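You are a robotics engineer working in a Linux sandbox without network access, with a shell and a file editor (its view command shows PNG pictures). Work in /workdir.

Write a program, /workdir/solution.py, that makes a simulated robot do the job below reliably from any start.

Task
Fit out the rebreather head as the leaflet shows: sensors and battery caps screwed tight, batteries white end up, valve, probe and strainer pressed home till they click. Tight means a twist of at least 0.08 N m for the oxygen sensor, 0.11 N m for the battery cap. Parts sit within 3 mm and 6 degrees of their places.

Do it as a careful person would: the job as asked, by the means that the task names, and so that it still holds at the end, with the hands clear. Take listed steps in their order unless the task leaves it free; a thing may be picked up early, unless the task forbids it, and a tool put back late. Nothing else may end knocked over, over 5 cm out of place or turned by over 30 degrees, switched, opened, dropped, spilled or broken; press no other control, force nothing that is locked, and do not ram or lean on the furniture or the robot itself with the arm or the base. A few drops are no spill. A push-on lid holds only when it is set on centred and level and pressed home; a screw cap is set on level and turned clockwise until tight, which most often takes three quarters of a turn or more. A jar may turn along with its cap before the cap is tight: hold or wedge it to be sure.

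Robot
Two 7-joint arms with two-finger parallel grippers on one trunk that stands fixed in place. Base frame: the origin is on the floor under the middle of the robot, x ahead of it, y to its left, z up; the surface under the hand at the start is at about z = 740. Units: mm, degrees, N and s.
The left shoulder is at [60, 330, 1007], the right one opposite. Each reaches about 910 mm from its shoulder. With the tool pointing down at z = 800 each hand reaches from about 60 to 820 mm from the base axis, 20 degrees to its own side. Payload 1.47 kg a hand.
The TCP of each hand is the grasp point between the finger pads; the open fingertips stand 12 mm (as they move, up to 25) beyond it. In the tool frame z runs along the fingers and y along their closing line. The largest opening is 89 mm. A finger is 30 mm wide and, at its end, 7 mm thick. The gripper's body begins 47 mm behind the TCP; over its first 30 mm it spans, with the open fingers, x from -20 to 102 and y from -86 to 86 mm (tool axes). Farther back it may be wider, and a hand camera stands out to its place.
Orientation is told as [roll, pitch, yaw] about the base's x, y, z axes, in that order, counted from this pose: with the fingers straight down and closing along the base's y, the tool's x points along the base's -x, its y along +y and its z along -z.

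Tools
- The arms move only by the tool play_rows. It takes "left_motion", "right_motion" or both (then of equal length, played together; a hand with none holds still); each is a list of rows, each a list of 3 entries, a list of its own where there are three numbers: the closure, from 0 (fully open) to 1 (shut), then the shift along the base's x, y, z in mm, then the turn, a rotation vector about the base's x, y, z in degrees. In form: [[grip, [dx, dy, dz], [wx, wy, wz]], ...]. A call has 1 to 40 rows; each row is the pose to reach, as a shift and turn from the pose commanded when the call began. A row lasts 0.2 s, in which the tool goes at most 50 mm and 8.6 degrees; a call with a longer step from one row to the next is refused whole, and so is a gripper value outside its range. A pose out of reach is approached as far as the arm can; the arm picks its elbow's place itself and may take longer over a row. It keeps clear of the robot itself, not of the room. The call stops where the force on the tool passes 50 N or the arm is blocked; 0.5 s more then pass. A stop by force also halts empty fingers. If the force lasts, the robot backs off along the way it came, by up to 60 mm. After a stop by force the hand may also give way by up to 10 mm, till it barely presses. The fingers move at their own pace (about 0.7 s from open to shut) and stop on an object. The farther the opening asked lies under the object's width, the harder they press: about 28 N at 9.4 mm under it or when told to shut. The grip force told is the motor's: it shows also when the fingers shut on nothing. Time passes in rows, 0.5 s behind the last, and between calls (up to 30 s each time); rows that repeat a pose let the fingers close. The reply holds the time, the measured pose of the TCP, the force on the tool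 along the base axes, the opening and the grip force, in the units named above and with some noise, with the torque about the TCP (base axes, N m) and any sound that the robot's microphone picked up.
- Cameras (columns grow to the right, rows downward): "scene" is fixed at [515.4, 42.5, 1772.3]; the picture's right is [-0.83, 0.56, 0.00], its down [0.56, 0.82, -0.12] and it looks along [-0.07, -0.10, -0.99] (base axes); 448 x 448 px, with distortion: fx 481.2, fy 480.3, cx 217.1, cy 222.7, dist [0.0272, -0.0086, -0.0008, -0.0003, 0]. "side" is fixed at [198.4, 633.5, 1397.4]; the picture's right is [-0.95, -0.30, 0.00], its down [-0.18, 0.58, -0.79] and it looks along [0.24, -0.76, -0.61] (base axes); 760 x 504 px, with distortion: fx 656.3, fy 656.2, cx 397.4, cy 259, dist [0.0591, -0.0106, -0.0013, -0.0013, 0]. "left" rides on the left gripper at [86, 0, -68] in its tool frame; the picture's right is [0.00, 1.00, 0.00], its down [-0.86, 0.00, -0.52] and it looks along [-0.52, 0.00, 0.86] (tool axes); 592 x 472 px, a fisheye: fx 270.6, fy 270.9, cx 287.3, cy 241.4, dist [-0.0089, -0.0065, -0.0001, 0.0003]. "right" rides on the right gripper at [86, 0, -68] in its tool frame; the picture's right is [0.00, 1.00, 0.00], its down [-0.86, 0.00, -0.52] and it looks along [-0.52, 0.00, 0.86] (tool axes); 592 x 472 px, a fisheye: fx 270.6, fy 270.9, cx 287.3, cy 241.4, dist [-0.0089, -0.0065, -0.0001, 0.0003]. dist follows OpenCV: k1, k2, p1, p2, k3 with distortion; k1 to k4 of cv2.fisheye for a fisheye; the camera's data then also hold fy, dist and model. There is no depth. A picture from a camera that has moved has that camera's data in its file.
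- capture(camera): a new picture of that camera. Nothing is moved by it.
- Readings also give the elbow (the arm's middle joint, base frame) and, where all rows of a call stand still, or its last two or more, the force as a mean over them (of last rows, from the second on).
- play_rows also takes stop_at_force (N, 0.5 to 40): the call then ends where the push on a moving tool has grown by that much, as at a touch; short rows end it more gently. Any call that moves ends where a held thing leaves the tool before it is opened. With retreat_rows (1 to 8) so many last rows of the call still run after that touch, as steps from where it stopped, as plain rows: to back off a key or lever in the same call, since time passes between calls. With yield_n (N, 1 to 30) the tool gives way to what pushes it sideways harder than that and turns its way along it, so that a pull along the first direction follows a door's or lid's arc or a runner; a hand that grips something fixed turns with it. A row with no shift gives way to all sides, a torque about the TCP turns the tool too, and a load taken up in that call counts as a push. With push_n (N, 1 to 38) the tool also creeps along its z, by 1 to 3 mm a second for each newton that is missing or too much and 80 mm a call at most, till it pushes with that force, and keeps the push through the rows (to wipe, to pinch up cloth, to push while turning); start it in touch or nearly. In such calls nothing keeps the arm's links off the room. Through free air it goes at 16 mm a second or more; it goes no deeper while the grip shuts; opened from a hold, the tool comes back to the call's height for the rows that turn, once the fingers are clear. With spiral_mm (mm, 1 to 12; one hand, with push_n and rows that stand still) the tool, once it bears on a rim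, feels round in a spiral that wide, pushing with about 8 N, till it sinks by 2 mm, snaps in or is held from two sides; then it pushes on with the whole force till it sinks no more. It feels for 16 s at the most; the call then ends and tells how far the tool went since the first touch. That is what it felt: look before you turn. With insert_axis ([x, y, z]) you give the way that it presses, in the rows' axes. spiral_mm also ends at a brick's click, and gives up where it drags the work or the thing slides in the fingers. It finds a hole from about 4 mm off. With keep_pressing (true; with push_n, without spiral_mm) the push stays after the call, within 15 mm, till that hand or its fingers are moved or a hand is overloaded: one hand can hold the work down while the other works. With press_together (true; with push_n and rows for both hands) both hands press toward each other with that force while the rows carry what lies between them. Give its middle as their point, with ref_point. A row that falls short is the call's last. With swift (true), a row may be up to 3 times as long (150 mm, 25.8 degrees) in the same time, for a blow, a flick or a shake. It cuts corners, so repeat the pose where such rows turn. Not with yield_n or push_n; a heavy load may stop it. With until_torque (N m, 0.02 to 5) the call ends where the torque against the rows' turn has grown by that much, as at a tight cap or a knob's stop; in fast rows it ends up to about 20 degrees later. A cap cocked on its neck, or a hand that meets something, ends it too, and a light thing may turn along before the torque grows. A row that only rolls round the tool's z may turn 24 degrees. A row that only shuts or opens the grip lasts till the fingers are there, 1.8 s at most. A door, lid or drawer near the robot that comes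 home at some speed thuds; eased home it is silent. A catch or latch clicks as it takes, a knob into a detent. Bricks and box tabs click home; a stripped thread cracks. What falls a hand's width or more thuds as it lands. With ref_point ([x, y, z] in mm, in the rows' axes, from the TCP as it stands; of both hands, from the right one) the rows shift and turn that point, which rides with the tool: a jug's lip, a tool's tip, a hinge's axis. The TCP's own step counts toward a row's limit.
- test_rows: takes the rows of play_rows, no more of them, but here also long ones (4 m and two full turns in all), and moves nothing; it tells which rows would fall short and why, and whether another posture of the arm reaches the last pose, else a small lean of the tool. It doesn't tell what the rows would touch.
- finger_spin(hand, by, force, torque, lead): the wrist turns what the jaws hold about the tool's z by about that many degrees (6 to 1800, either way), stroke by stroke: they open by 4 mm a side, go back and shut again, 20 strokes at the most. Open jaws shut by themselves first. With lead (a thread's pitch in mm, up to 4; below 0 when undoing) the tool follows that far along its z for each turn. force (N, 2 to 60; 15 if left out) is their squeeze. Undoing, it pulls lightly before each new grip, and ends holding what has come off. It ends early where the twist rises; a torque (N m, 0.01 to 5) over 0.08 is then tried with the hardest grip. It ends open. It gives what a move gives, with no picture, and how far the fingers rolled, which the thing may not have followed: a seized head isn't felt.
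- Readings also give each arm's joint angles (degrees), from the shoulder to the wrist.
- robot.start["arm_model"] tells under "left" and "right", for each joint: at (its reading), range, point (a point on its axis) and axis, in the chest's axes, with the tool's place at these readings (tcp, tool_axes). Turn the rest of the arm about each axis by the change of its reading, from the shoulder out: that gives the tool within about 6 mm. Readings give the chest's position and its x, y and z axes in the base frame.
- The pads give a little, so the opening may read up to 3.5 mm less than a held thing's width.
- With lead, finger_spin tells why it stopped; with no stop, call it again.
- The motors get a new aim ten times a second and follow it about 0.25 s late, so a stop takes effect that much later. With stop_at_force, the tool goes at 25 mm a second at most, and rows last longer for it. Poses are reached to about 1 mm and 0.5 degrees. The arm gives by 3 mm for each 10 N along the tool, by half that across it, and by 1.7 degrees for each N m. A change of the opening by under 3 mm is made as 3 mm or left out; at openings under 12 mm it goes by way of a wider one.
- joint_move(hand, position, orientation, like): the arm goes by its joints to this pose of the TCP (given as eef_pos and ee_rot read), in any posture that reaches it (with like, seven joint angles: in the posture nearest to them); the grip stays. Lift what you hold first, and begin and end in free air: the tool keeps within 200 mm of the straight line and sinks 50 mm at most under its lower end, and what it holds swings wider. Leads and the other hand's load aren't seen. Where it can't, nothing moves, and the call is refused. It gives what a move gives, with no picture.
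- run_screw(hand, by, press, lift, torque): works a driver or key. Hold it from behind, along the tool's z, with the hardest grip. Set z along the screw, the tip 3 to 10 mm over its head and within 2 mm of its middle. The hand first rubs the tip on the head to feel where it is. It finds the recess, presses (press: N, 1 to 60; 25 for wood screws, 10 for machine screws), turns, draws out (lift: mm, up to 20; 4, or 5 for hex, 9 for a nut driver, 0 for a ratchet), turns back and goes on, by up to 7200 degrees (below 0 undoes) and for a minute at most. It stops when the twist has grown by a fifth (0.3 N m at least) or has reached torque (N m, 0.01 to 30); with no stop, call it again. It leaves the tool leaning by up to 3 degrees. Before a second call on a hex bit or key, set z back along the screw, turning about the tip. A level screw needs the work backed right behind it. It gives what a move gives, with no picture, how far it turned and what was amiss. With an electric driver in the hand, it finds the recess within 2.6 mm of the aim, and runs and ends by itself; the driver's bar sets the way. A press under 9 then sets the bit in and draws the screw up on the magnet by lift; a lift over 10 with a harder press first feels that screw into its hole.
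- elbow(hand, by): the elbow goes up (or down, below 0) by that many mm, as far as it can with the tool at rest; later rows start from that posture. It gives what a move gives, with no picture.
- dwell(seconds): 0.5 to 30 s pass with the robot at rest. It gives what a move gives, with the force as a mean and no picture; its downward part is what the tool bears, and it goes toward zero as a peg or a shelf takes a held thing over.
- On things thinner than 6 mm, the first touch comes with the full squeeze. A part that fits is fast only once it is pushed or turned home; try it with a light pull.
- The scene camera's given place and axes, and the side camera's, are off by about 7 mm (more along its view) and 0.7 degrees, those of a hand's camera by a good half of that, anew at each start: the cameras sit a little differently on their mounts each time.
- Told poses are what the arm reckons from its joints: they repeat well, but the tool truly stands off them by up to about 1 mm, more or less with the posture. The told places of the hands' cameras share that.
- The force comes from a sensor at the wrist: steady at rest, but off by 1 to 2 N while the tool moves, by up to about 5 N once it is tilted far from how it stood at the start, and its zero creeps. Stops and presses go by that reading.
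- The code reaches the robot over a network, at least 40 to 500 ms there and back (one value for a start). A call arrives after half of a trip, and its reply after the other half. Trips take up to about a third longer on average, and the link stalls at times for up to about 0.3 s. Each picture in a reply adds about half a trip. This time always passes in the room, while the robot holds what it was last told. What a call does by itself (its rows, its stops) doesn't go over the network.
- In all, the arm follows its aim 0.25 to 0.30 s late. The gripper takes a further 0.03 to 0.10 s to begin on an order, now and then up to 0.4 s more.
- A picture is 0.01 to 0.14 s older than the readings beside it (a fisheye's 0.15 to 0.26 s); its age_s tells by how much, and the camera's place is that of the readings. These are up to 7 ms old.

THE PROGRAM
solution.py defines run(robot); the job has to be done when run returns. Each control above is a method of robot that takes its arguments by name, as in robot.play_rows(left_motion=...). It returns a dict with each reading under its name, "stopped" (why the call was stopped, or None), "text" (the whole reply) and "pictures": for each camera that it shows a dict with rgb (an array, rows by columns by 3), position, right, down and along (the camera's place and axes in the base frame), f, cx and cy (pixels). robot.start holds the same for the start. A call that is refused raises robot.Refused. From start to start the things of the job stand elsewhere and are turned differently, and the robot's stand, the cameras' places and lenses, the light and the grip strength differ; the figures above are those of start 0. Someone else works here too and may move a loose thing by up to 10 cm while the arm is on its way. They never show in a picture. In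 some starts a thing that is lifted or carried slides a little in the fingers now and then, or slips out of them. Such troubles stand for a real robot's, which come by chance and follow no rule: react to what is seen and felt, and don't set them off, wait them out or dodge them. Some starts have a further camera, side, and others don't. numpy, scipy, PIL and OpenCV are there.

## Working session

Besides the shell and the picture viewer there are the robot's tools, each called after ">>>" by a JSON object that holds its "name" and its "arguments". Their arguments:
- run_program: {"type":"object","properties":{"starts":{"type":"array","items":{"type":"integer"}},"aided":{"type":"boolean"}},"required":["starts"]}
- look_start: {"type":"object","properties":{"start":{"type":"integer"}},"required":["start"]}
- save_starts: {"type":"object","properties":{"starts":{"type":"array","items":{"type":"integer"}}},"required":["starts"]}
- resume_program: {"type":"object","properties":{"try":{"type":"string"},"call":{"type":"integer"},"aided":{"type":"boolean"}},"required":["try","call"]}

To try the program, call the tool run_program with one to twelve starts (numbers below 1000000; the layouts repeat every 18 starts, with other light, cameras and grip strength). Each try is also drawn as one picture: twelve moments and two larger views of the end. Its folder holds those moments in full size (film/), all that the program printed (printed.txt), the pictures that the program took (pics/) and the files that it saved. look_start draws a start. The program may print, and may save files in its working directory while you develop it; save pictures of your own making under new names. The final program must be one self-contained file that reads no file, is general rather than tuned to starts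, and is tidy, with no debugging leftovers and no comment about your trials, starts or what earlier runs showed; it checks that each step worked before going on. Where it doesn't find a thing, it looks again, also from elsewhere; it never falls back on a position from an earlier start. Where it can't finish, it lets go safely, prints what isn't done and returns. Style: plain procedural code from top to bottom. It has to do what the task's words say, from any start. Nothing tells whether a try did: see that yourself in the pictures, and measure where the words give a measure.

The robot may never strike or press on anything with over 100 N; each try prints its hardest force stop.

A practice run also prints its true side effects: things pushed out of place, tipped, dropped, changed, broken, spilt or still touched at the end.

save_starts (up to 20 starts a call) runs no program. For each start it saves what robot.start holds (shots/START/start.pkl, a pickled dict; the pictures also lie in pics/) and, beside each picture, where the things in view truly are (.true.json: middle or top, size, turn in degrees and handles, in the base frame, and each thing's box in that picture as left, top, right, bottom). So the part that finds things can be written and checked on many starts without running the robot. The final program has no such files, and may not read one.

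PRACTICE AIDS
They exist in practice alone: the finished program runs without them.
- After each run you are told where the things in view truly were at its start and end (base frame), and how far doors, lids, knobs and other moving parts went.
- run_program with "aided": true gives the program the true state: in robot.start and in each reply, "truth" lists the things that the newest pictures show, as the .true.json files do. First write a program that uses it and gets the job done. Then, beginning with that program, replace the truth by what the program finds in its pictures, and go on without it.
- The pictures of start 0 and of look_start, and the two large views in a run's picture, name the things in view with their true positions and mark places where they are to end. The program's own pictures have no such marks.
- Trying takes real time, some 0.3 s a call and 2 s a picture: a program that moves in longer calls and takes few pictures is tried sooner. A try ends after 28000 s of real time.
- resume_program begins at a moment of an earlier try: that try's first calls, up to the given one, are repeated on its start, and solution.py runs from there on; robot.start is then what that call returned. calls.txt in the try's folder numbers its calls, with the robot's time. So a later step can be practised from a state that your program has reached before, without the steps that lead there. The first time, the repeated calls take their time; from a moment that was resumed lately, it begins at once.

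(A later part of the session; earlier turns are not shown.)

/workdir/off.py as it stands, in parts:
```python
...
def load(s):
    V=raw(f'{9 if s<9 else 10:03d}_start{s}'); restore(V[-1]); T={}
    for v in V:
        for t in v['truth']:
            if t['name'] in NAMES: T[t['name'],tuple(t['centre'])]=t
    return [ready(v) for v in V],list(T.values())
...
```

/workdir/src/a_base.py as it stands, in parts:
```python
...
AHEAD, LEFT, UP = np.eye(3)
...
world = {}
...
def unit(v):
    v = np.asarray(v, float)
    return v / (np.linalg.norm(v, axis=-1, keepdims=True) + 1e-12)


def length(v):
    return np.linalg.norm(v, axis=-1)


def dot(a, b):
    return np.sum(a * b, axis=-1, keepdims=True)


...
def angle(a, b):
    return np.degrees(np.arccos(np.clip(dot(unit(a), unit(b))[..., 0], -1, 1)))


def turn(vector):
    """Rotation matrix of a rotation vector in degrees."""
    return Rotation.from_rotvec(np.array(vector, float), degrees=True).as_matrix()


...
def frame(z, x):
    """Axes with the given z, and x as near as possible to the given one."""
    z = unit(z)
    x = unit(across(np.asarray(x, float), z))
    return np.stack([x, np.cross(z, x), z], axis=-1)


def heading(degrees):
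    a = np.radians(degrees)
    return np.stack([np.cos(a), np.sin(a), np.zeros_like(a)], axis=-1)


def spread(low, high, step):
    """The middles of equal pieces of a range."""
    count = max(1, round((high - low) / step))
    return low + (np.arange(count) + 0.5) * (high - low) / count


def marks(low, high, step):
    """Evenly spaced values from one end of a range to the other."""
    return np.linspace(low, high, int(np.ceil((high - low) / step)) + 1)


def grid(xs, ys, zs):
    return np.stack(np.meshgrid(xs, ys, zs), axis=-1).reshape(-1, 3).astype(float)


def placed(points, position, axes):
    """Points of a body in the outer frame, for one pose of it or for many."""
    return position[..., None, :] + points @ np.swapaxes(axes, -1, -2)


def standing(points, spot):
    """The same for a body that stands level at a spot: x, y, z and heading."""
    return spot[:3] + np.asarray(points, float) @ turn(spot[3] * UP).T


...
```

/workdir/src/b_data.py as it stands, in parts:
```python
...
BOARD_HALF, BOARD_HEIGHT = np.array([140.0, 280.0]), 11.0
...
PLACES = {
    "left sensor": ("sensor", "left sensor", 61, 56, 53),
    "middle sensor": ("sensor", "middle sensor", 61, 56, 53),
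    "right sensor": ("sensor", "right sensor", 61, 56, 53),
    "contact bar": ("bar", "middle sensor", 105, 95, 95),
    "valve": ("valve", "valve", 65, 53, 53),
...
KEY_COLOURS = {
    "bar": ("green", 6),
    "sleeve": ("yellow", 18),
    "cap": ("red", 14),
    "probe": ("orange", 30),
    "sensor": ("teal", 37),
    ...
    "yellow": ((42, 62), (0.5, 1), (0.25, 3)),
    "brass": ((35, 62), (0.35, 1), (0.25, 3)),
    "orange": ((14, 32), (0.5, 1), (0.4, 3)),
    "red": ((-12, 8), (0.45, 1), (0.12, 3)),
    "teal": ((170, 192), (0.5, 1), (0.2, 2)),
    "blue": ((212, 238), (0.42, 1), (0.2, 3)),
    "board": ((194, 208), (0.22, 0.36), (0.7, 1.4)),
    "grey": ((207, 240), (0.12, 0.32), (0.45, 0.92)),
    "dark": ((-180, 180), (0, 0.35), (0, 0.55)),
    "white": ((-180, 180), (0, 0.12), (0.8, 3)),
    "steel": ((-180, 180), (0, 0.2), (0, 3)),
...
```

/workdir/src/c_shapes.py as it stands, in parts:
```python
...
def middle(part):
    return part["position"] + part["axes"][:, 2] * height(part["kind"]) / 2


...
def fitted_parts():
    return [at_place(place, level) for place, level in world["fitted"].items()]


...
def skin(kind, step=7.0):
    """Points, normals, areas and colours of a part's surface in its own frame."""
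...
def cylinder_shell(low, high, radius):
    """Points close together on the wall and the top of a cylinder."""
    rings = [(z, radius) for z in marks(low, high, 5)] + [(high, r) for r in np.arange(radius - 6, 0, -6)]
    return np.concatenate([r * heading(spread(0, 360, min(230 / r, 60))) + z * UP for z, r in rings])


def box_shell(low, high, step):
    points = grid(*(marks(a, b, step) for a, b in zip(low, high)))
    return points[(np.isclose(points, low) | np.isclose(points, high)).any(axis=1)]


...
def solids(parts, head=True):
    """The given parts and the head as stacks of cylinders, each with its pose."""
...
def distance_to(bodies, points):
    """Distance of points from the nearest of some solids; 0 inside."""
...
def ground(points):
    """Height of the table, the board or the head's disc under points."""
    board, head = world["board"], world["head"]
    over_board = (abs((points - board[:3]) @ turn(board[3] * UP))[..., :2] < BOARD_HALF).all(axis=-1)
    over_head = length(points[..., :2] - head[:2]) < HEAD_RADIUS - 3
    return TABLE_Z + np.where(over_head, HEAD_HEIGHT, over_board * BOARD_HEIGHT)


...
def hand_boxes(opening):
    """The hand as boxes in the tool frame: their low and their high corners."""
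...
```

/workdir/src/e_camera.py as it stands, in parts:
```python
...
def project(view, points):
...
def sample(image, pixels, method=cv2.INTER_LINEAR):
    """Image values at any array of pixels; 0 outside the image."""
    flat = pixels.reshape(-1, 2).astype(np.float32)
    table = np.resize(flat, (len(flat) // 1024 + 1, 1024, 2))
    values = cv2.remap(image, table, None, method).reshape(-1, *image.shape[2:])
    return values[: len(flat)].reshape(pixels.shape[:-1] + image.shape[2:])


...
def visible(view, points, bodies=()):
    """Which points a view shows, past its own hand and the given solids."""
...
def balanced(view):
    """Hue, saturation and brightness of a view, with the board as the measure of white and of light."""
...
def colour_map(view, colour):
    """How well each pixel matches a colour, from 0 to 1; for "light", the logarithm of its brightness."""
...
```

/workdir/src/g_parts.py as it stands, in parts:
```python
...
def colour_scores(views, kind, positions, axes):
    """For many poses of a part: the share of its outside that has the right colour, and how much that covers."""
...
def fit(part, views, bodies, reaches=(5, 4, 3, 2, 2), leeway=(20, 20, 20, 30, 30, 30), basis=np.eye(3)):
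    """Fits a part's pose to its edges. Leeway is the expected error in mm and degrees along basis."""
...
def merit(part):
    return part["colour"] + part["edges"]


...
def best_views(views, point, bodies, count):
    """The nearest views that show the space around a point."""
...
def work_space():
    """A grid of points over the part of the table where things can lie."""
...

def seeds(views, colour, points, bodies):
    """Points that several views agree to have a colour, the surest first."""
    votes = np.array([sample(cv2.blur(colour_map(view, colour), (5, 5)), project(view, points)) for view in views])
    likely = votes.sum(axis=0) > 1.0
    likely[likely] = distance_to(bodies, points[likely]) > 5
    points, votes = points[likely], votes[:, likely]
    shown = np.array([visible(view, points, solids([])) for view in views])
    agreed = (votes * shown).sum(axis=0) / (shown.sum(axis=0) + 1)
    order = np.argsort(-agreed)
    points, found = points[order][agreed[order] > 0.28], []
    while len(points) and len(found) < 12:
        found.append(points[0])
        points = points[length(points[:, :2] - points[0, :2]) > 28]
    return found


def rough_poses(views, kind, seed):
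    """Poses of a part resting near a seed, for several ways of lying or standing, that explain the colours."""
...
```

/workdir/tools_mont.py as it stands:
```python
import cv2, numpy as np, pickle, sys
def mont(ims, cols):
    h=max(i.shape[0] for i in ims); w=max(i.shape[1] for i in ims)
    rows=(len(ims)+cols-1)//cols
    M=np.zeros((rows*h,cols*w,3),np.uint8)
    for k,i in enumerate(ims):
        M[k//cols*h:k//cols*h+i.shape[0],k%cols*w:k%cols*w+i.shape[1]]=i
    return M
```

```bash
cd /workdir && cat > st.py <<'EOF'
exec(open('/workdir/off.py').read())
TP=pickle.load(open('/workdir/truth_parts.pkl','rb'))
from collections import defaultdict
S=defaultdict(list); M=defaultdict(list)
for s in TP:
    V,T=load(s)
    for p in TP[s]:
        bodies=solids([q for q in TP[s] if q is not p])
        vs=best_views(V,middle(p),bodies,5); p=fit(p,vs,bodies,(3,2,2),(1,1,1,3,3,3))
        pts,nor,ar,col=skin(p['kind'],3.0); pts=placed(pts,p['position'],p['axes']); nor=nor@p['axes'].T
        for v in vs:
            ok=(dot(nor,unit(v['eye']-pts))[:,0]>.45)&visible(v,pts,bodies+solids([p],head=False))
            hsv=sample(np.dstack(balanced(v)),project(v,pts[ok]),cv2.INTER_NEAREST)
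            for c in np.unique(col[ok]):
                S[p['kind'],c].append(hsv[col[ok]==c]); M[p['kind'],c].append(sample(colour_map(v,c),project(v,pts[ok][col[ok]==c])).mean())
    for v in V[:16]:
        g=standing(grid(marks(-130,130,20),marks(-270,270,20),[11]),world['board']); ok=visible(v,g,solids(TP[s])); S['bg','board'].append(sample(np.dstack(balanced(v)),project(v,g[ok])))
        g=standing(np.vstack([grid(marks(-130,130,20),marks(300,460,20),[0]),grid([-160,-180],marks(-300,300,20),[0])]),world['board']); ok=visible(v,g,solids(TP[s])); S['bg','table'].append(sample(np.dstack(balanced(v)),project(v,g[ok])))
        g=standing(grid(marks(-130,130,20),marks(-460,-400,20),[0]),world['board']); ok=visible(v,g,solids(TP[s])); S['bg','mat'].append(sample(np.dstack(balanced(v)),project(v,g[ok])))
        g=standing(75*heading(np.array([60,100,160,200,260,300.]))+53*UP,world['head']); ok=visible(v,g,solids(TP[s])); S['bg','head'].append(sample(np.dstack(balanced(v)),project(v,g[ok])))
np.set_printoptions(precision=2)
for k in sorted(S):
    a=np.concatenate([x for x in S[k] if len(x)]); h=a[:,0] if k[1]!='red' else (a[:,0]+180)%360-180
    print('%-18s'%('%s %s'%k),'H',np.percentile(h,[5,25,50,75,95]).round(),'S',np.percentile(a[:,1],[5,25,50,75,95]),'V',np.percentile(a[:,2],[5,25,50,75,95]),'match',np.percentile(M[k],[5,50]) if M[k] else '')
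EOF
python3 st.py
```

```text
bar green          H [ 60. 146. 150. 153. 214.] S [0.14 0.39 0.46 0.53 0.63] V [0.37 0.63 0.75 0.83 1.07] match [0.67 0.69]
battery blue       H [209. 219. 220. 220. 221.] S [0.26 0.66 0.72 0.75 0.78] V [0.42 0.61 0.77 1.05 1.26] match [0.74 0.97]
battery white      H [ 75. 200. 210. 214. 220.] S [0.03 0.08 0.12 0.15 0.2 ] V [0.74 0.94 1.15 1.33 1.47] match [0.32 0.77]
bg board           H [199. 201. 202. 204. 205.] S [0.26 0.28 0.29 0.3  0.34] V [0.59 0.88 1.   1.08 1.18] match 
bg head            H [213. 217. 220. 222. 225.] S [0.11 0.14 0.16 0.18 0.21] V [0.41 0.52 0.57 0.64 0.78] match 
bg mat             H [ 46.  49.  51.  54. 219.] S [0.13 0.17 0.19 0.2  0.27] V [0.75 0.87 0.93 0.99 1.11] match 
bg table           H [195. 202. 206. 209. 215.] S [0.07 0.08 0.09 0.1  0.12] V [0.87 0.98 1.05 1.11 1.18] match 
cap red            H [-7.  0.  2.  3.  4.] S [0.38 0.62 0.71 0.76 0.78] V [0.39 0.72 1.   1.2  1.38] match [0.85 0.95]
probe orange       H [17. 20. 22. 23. 25.] S [0.3  0.63 0.71 0.76 0.8 ] V [0.57 0.92 1.11 1.23 1.35] match [0.77 0.91]
probe steel        H [ 42. 204. 207. 212. 230.] S [0.04 0.1  0.15 0.21 0.29] V [0.6  0.75 0.92 1.08 1.24] match [0.53 0.86]
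sensor brass       H [ 47.  51.  56.  69. 161.] S [0.13 0.25 0.35 0.45 0.58] V [0.41 0.57 0.72 0.86 1.1 ] match [0.   0.46]
sensor teal        H [179. 186. 187. 189. 195.] S [0.25 0.5  0.64 0.71 0.76] V [0.37 0.64 0.81 0.93 1.05] match [0.51 0.76]
sensor white       H [162. 197. 204. 209. 218.] S [0.03 0.06 0.08 0.11 0.2 ] V [0.62 0.95 1.2  1.36 1.49] match [0.56 0.87]
sleeve yellow      H [51. 53. 55. 57. 63.] S [0.41 0.56 0.61 0.65 0.7 ] V [0.48 0.74 1.18 1.29 1.37] match [0.84 0.9 ]
strainer blue      H [217. 219. 220. 221. 221.] S [0.54 0.62 0.67 0.73 0.78] V [0.58 0.89 1.03 1.13 1.22] match [0.98 1.  ]
tube grey          H [203. 209. 212. 214. 217.] S [0.1  0.15 0.17 0.18 0.23] V [0.44 0.58 0.71 0.84 1.  ] match [0.59 0.88]
valve brass        H [ 44.  47.  50.  57. 113.] S [0.13 0.28 0.4  0.49 0.57] V [0.37 0.48 0.6  0.82 1.23] match [0.37 0.68]
valve dark         H [ 52. 207. 215. 219. 225.] S [0.07 0.13 0.16 0.21 0.3 ] V [0.21 0.28 0.34 0.42 0.58] match [0.84 0.97]
```

```bash
cd /workdir && python3 - <<'EOF'
p='/workdir/src/b_data.py'; s=open(p).read()
s=s.replace('"brass": ((35, 62), (0.35, 1), (0.25, 3))','"brass": ((38, 64), (0.3, 1), (0.25, 3))').replace('"teal": ((170, 192), (0.5, 1), (0.2, 2))','"teal": ((174, 192), (0.44, 1), (0.2, 2))').replace('"grey": ((207, 240), (0.12, 0.32), (0.45, 0.92))','"grey": ((207, 225), (0.145, 0.23), (0.45, 0.9))').replace('"white": ((-180, 180), (0, 0.12), (0.8, 3))','"white": ((-180, 180), (0, 0.14), (0.8, 3))')
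open(p,'w').write(s)
EOF
cat > dbg.py <<'EOF'
exec(open('/workdir/off.py').read())
TP=pickle.load(open('/workdir/truth_parts.pkl','rb'))
for s,kind in eval(sys.argv[1]):
    V,T=load(s); V=V[:16]; others=[p for p in TP[s] if list(KEY_COLOURS).index(p['kind'])<list(KEY_COLOURS).index(kind)]; bodies=solids(others)
    print(s,kind,[middle(p).round().tolist() for p in TP[s] if p['kind']==kind]); t=time.time()
    sd=seeds(V,KEY_COLOURS[kind][0],work_space(),bodies); print(' seeds t %.1f'%(time.time()-t))
    for seed in sd:
        near=best_views(V,seed,bodies,4); t=time.time()
        R=rough_poses(near[:3],kind,seed) if len(near)>1 else []; t1=time.time()-t
        F=[fit(p,near,bodies,(4,3,2,2),(4,4,2,3,3,10)) for p in R]
        print('  ',seed.round(),len(near),'t %.1f %.1f'%(t1,time.time()-t-t1),['%s t%.0f e%.2f c%.2f'%(middle(f).round(),angle(f['axes'][:,2],UP),f['edges'],f['colour']) for f in sorted(F,key=merit)[::-1][:2]])
EOF
python3 dbg.py "[(0,'battery'),(0,'tube'),(0,'sensor'),(14,'valve')]"
```

```text
0 battery [[468.0, -179.0, 783.0], [368.0, -49.0, 783.0]]
 seeds t 0.8
   [368. -45. 756.] 4 t 0.1 0.2 ['[368. -49. 783.] t0 e0.75 c0.77', '[368. -48. 783.] t1 e0.70 c0.76']
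   [ 618. -310.  745.] 1 t 0.0 0.0 []
   [ 468. -180.  766.] 4 t 0.1 0.2 ['[ 469. -179.  783.] t1 e0.85 c0.86', '[ 469. -179.  783.] t1 e0.85 c0.86']
   [ 603. -285.  779.] 4 t 0.1 0.3 ['[ 610. -310.  765.] t75 e0.30 c0.81', '[ 619. -299.  759.] t88 e0.30 c0.80']
   [ 748. -415.  755.] 4 t 0.1 0.3 ['[ 749. -392.  749.] t93 e0.36 c0.62', '[ 752. -392.  750.] t92 e0.35 c0.61']
   [ 758. -495.  745.] 4 t 0.0 0.0 []
   [ 813. -480.  768.] 2 t 0.1 0.2 ['[ 828. -467.  772.] t9 e0.39 c0.79', '[ 831. -462.  772.] t21 e0.35 c0.80']
   [ 803. -445.  784.] 3 t 0.1 0.2 ['[ 831. -468.  773.] t14 e0.46 c0.79', '[ 830. -470.  772.] t7 e0.38 c0.76']
   [ 828. -510.  755.] 1 t 0.0 0.0 []
   [ 833. -455.  768.] 1 t 0.0 0.0 []
   [ 823. -425.  784.] 1 t 0.0 0.0 []
   [ 588. -450.  745.] 4 t 0.1 0.0 []
0 tube [[539.0, 209.0, 791.0]]
 seeds t 1.6
   [463. -25. 798.] 4 t 0.2 0.4 ['[464. -24. 814.] t91 e0.27 c0.70', '[464. -25. 813.] t91 e0.25 c0.72']
   [463. -55. 798.] 4 t 0.2 0.4 ['[489. -59. 812.] t95 e0.23 c0.79', '[484. -56. 814.] t91 e0.25 c0.75']
   [523. -75. 808.] 4 t 0.2 0.4 ['[516. -77. 812.] t96 e0.22 c0.75', '[493. -60. 813.] t93 e0.23 c0.74']
   [503. -55. 798.] 4 t 0.2 0.4 ['[490. -58. 814.] t91 e0.25 c0.76', '[496. -62. 813.] t92 e0.22 c0.78']
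   [518.  35. 798.] 4 t 0.2 0.4 ['[496.   7. 813.] t94 e0.21 c0.75', '[502.   7. 814.] t92 e0.22 c0.72']
   [468.   5. 798.] 4 t 0.2 0.4 ['[486.  -0. 813.] t94 e0.26 c0.72', '[486.  -1. 813.] t95 e0.25 c0.72']
   [518.   5. 808.] 4 t 0.2 0.4 ['[497.   5. 814.] t91 e0.23 c0.73', '[499.   4. 815.] t91 e0.21 c0.73']
   [553. 205. 766.] 4 t 0.2 0.3 ['[539. 210. 792.] t1 e0.84 c0.81', '[539. 210. 792.] t0 e0.85 c0.81']
   [568. -40. 798.] 4 t 0.2 0.4 ['[549. -50. 814.] t89 e0.22 c0.74', '[552. -50. 814.] t90 e0.24 c0.70']
   [ 538. -105.  798.] 4 t 0.2 0.4 ['[520. -75. 813.] t91 e0.26 c0.74', '[504. -70. 812.] t95 e0.24 c0.76']
   [553.  -5. 798.] 4 t 0.2 0.4 ['[555. -15. 814.] t90 e0.25 c0.72', '[551. -13. 814.] t90 e0.24 c0.73']
   [ 508. -100.  798.] 4 t 0.2 0.4 ['[494. -63. 812.] t95 e0.24 c0.77', '[518. -74. 813.] t91 e0.25 c0.74']
0 sensor [[412.0, -73.0, 766.0], [630.0, 127.0, 766.0], [374.0, 206.0, 765.0]]
 seeds t 0.6
   [403. -70. 779.] 4 t 0.2 0.3 ['[413. -74. 765.] t93 e0.69 c0.70', '[412. -74. 764.] t89 e0.42 c0.71']
   [638. 130. 779.] 4 t 0.2 0.3 ['[628. 127. 764.] t93 e0.78 c0.84', '[650. 139. 767.] t104 e0.29 c0.72']
   [358. 200. 768.] 4 t 0.1 0.3 ['[348. 188. 754.] t94 e0.36 c0.66', '[350. 187. 756.] t94 e0.36 c0.64']
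14 valve [[420.0, -373.0, 778.0]]
 seeds t 0.7
   [568.   5. 795.] 4 t 0.1 0.3 ['[591.   9. 760.] t88 e0.49 c0.46', '[584.   3. 766.] t98 e0.41 c0.51']
   [603.   0. 795.] 4 t 0.1 0.3 ['[586.   5. 763.] t94 e0.41 c0.56', '[588.   4. 765.] t96 e0.37 c0.59']
   [598.  35. 766.] 4 t 0.1 0.3 ['[587.   8. 763.] t88 e0.53 c0.52', '[587.  13. 765.] t92 e0.40 c0.50']
   [ 493. -130.  821.] 4 t 0.1 0.4 ['[ 494. -111.  806.] t86 e0.25 c0.73', '[ 503. -139.  806.] t88 e0.22 c0.73']
   [583. -20. 795.] 4 t 0.1 0.3 ['[587.   9. 761.] t86 e0.58 c0.54', '[588.   4. 764.] t92 e0.33 c0.55']
   [ 493. -180.  821.] 4 t 0.1 0.3 ['[ 503. -175.  804.] t92 e0.25 c0.72', '[ 502. -173.  807.] t91 e0.24 c0.73']
   [483. -75. 808.] 4 t 0.1 0.3 ['[498. -91. 806.] t91 e0.24 c0.70', '[500. -91. 803.] t85 e0.23 c0.68']
   [ 588. -110.  821.] 4 t 0.1 0.3 ['[587. -96. 805.] t82 e0.32 c0.70', '[582. -99. 804.] t86 e0.31 c0.72']
   [578.  55. 756.] 4 t 0.0 0.0 []
   [ 773. -525.  745.] 4 t 0.1 0.0 []
   [493.   5. 779.] 4 t 0.0 0.0 []
   [ 773. -585.  745.] 4 t 0.0 0.0 []
```

```bash
cd /workdir && python3 - <<'EOF'
p='/workdir/src/g_parts.py'; s=open(p).read()
a=s.index('def seeds(')
s=s[:a]+'''def unexplained(view, bodies):
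    """Which pixels of a view show neither its own hand nor one of some solids."""
    mask = np.zeros(view["image"].shape[:2], np.float32)
    cv2.circle(mask, (round(view["cx"]), round(view["cy"])), round(view["f"] * 1.03), 1, -1)
    shapes = [placed(box_shell(low, high, 50), *view["tool"]) for low, high in list(zip(*hand_boxes(view["width"])))[:9]]
    shapes += [placed(cylinder_shell(*section[:3]), position, axes) for stack, position, axes in bodies for section in stack]
    for points in shapes:
        cv2.fillConvexPoly(mask, cv2.convexHull(project(view, points).round().astype(np.int32)), 0)
    return cv2.erode(mask, np.ones((3, 3)))


def seeds(views, colour, points, bodies):
    """Points that several views agree to have a colour, the surest and nearest to the board first."""
    votes, counts = 0, 0
    for view in views:
        mask = unexplained(view, bodies)
        both = sample(np.dstack([cv2.blur(colour_map(view, colour) * mask, (5, 5)), mask]), project(view, points))
        votes, counts = votes + both[:, 0], counts + both[:, 1]
    agreed = votes / (counts + 1.5)
    points, agreed = points[agreed > 0.2], agreed[agreed > 0.2]
    beyond = length(np.maximum(abs(points - world["board"][:3])[:, :2] - BOARD_HALF, 0))
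    points, found = points[np.argsort(beyond / 300 - agreed)], []
    while len(points) and len(found) < 14:
        found.append(points[0])
        points = points[length(points[:, :2] - points[0, :2]) > 28]
    return found


def rough_poses(views, kind, seed):
    """Poses of a part resting near a seed, for several ways of lying or standing, that explain the colours."""
    random, level = np.random.default_rng(0), KEY_COLOURS[kind][1]
    if kind == "bar":
        axes = turn((world["head"][3] + np.arange(-90, 90, 15))[:, None] * UP)
    else:
        axes = frame(np.vstack([UP, -UP, heading(spread(0, 360, 22.5))]), [0.6, 0.7, 0.4])
    keys = np.tile(seed, (len(axes), 1))
    for shift, lean, tries, keep in ((10, 0, 24, 9), (7, 10, 24, 7), (4, 10, 24, 5), (2.5, 6, 24, 4), (1.5, 3, 24, 4)):
        noise = (random.normal(size=(2, len(axes), tries, 3)) * (np.arange(tries) > 0)[:, None]).reshape(2, -1, 3)
        axes = turn(lean * noise[0] * ([0, 0, 1] if kind == "bar" else 1)) @ np.repeat(axes, tries, axis=0)
        keys = np.repeat(keys, tries, axis=0) + shift * noise[1] * [1, 1, 0]
        points = placed(skin(kind)[0], keys - level * axes[..., 2], axes)
        keys[:, 2] -= (points[..., 2] - ground(points)).min(axis=1) - 11 * (kind == "bar")
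        tilts = angle(axes[..., 2], UP)
        scores = colour_scores(views, kind, keys - level * axes[..., 2], axes)[1]
        scores -= 0.003 * abs((tilts + 45) % 90 - 45) + 0.1 * (tilts > 135)
        tops = tries * np.arange(len(scores) // tries) + scores.reshape(-1, tries).argmax(axis=1)
        best = []
        for i in tops[np.argsort(-scores[tops])]:
            if len(best) < keep and all(angle(axes[i, :, 2], axes[j, :, 2]) > 30 or kind == "bar" for j in best):
                best.append(i)
        keys, axes, scores = keys[best], axes[best], scores[best]
    good = scores > max(0, scores[0] - 0.4)
    return [dict(kind=kind, position=k - level * a[:, 2], axes=a) for k, a in zip(keys[good], axes[good])]


def best_fit(guesses, views, bodies):
    """The best of some guesses at a part after fitting; it may leave its resting pose if that fits better."""
    fits = [fit(part, views, bodies, (4, 3, 2), (4, 4, 2, 3, 3, 10)) for part in guesses]
    fits = sorted(fits, key=lambda part: merit(part) - 0.08 * (part["axes"][2, 2] < -0.7), reverse=True)[:2]
    fits += [fit(part, views, bodies, (5, 3, 2, 2)) for part in fits]
    return max(fits, key=lambda part: merit(part) - 0.08 * (part["axes"][2, 2] < -0.7), default=None)


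def plausible(part):
    return part is not None and part["edges"] > 0.42 and part["colour"] > 0.45 and merit(part) > 1.15


def find_parts(views, kind, points, others, count):
    """So many parts of a kind in the views, or fewer, the best first."""
    found, bodies = [], solids(others)
    for on_head in (False, True):
        for seed in seeds(views, KEY_COLOURS[kind][0], points, solids(others, head=not on_head)):
            sure = [part for part in found if merit(part) > 1.4]
            near = best_views(views, seed, bodies, 4)
            if len(sure) < count and len(near) > 1 and distance_to(solids(sure, head=False), seed) > 8:
                part = best_fit(rough_poses(near[:3], kind, seed), near, bodies)
                if plausible(part) and distance_to(bodies, middle(part)) > 4:
                    rivals = [p for p in found if distance_to(solids([p], head=False), middle(part)) < 4]
                    found = [p for p in found if all(p is not r for r in rivals)] + [max(rivals + [part], key=merit)]
        if len(found) >= count:
            break
    return sorted(found, key=merit, reverse=True)[:count]


def missing(kind):
    """How many parts of a kind are neither in place nor in a hand."""
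    open_places = [place for place in PLACES if PLACES[place][0] == kind and place not in world["fitted"]]
    return len(open_places) - sum(part["kind"] == kind for part in world["held"].values())


def find_loose_parts(views):
    world["loose"], points = [], work_space()
    for kind in KEY_COLOURS:
        if missing(kind) > 0:
            world["loose"] += find_parts(views, kind, points, world["loose"] + fitted_parts(), missing(kind))
'''
open(p,'w').write(s)
EOF
python3 ev.py
```

```text
0 cpu 16 lo 1.32: 
1 cpu 20 lo 1.56: MISS sensor[418. 261. 765.] n4 e0.66 c0.61; MISS sensor[424. 173. 766.] n4 e0.72 c0.65; MISS sensor[417.  52. 765.] n4 e0.64 c0.59
2 cpu 14 lo 1.44: 
3 cpu 14 lo 1.33: 
4 cpu 15 lo 1.51: MISS sensor[476. -21. 766.] n4 e0.72 c0.81
5 cpu 16 lo 1.35: battery[ 479. -109.  783.] d4 a3 m1.45
6 cpu 14 lo 1.58: tube[726. 237. 758.] d1 a20 m1.67
7 cpu 20 lo 1.38: MISS battery[ 528. -236.  783.] n4 e0.89 c0.75; FALSE battery[ 894. -472.  756.] e0.83 c0.56
8 cpu 14 lo 1.44: probe[ 457. -127.  758.] d2 a14 m1.54
11 cpu 16 lo 1.38: tube[638. 380. 758.] d1 a20 m1.44
12 cpu 14 lo 1.44: 
13 cpu 26 lo 1.48: MISS battery[ 502. -200.  783.] n4 e0.85 c0.97; MISS strainer[ 653. -232.  757.] n4 e0.90 c0.98; FALSE strainer[ 503. -206.  767.] e0.69 c0.74
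14 cpu 21 lo 1.19: battery[ 390. -110.  783.] d4 a6 m1.44; MISS sensor[375. -16. 766.] n4 e0.78 c0.70
15 cpu 15 lo 1.48: sensor[433. 173. 766.] d1 a91 m1.65
16 cpu 16 lo 1.48: MISS sensor[401.  31. 759.] n4 e0.35 c0.58
```

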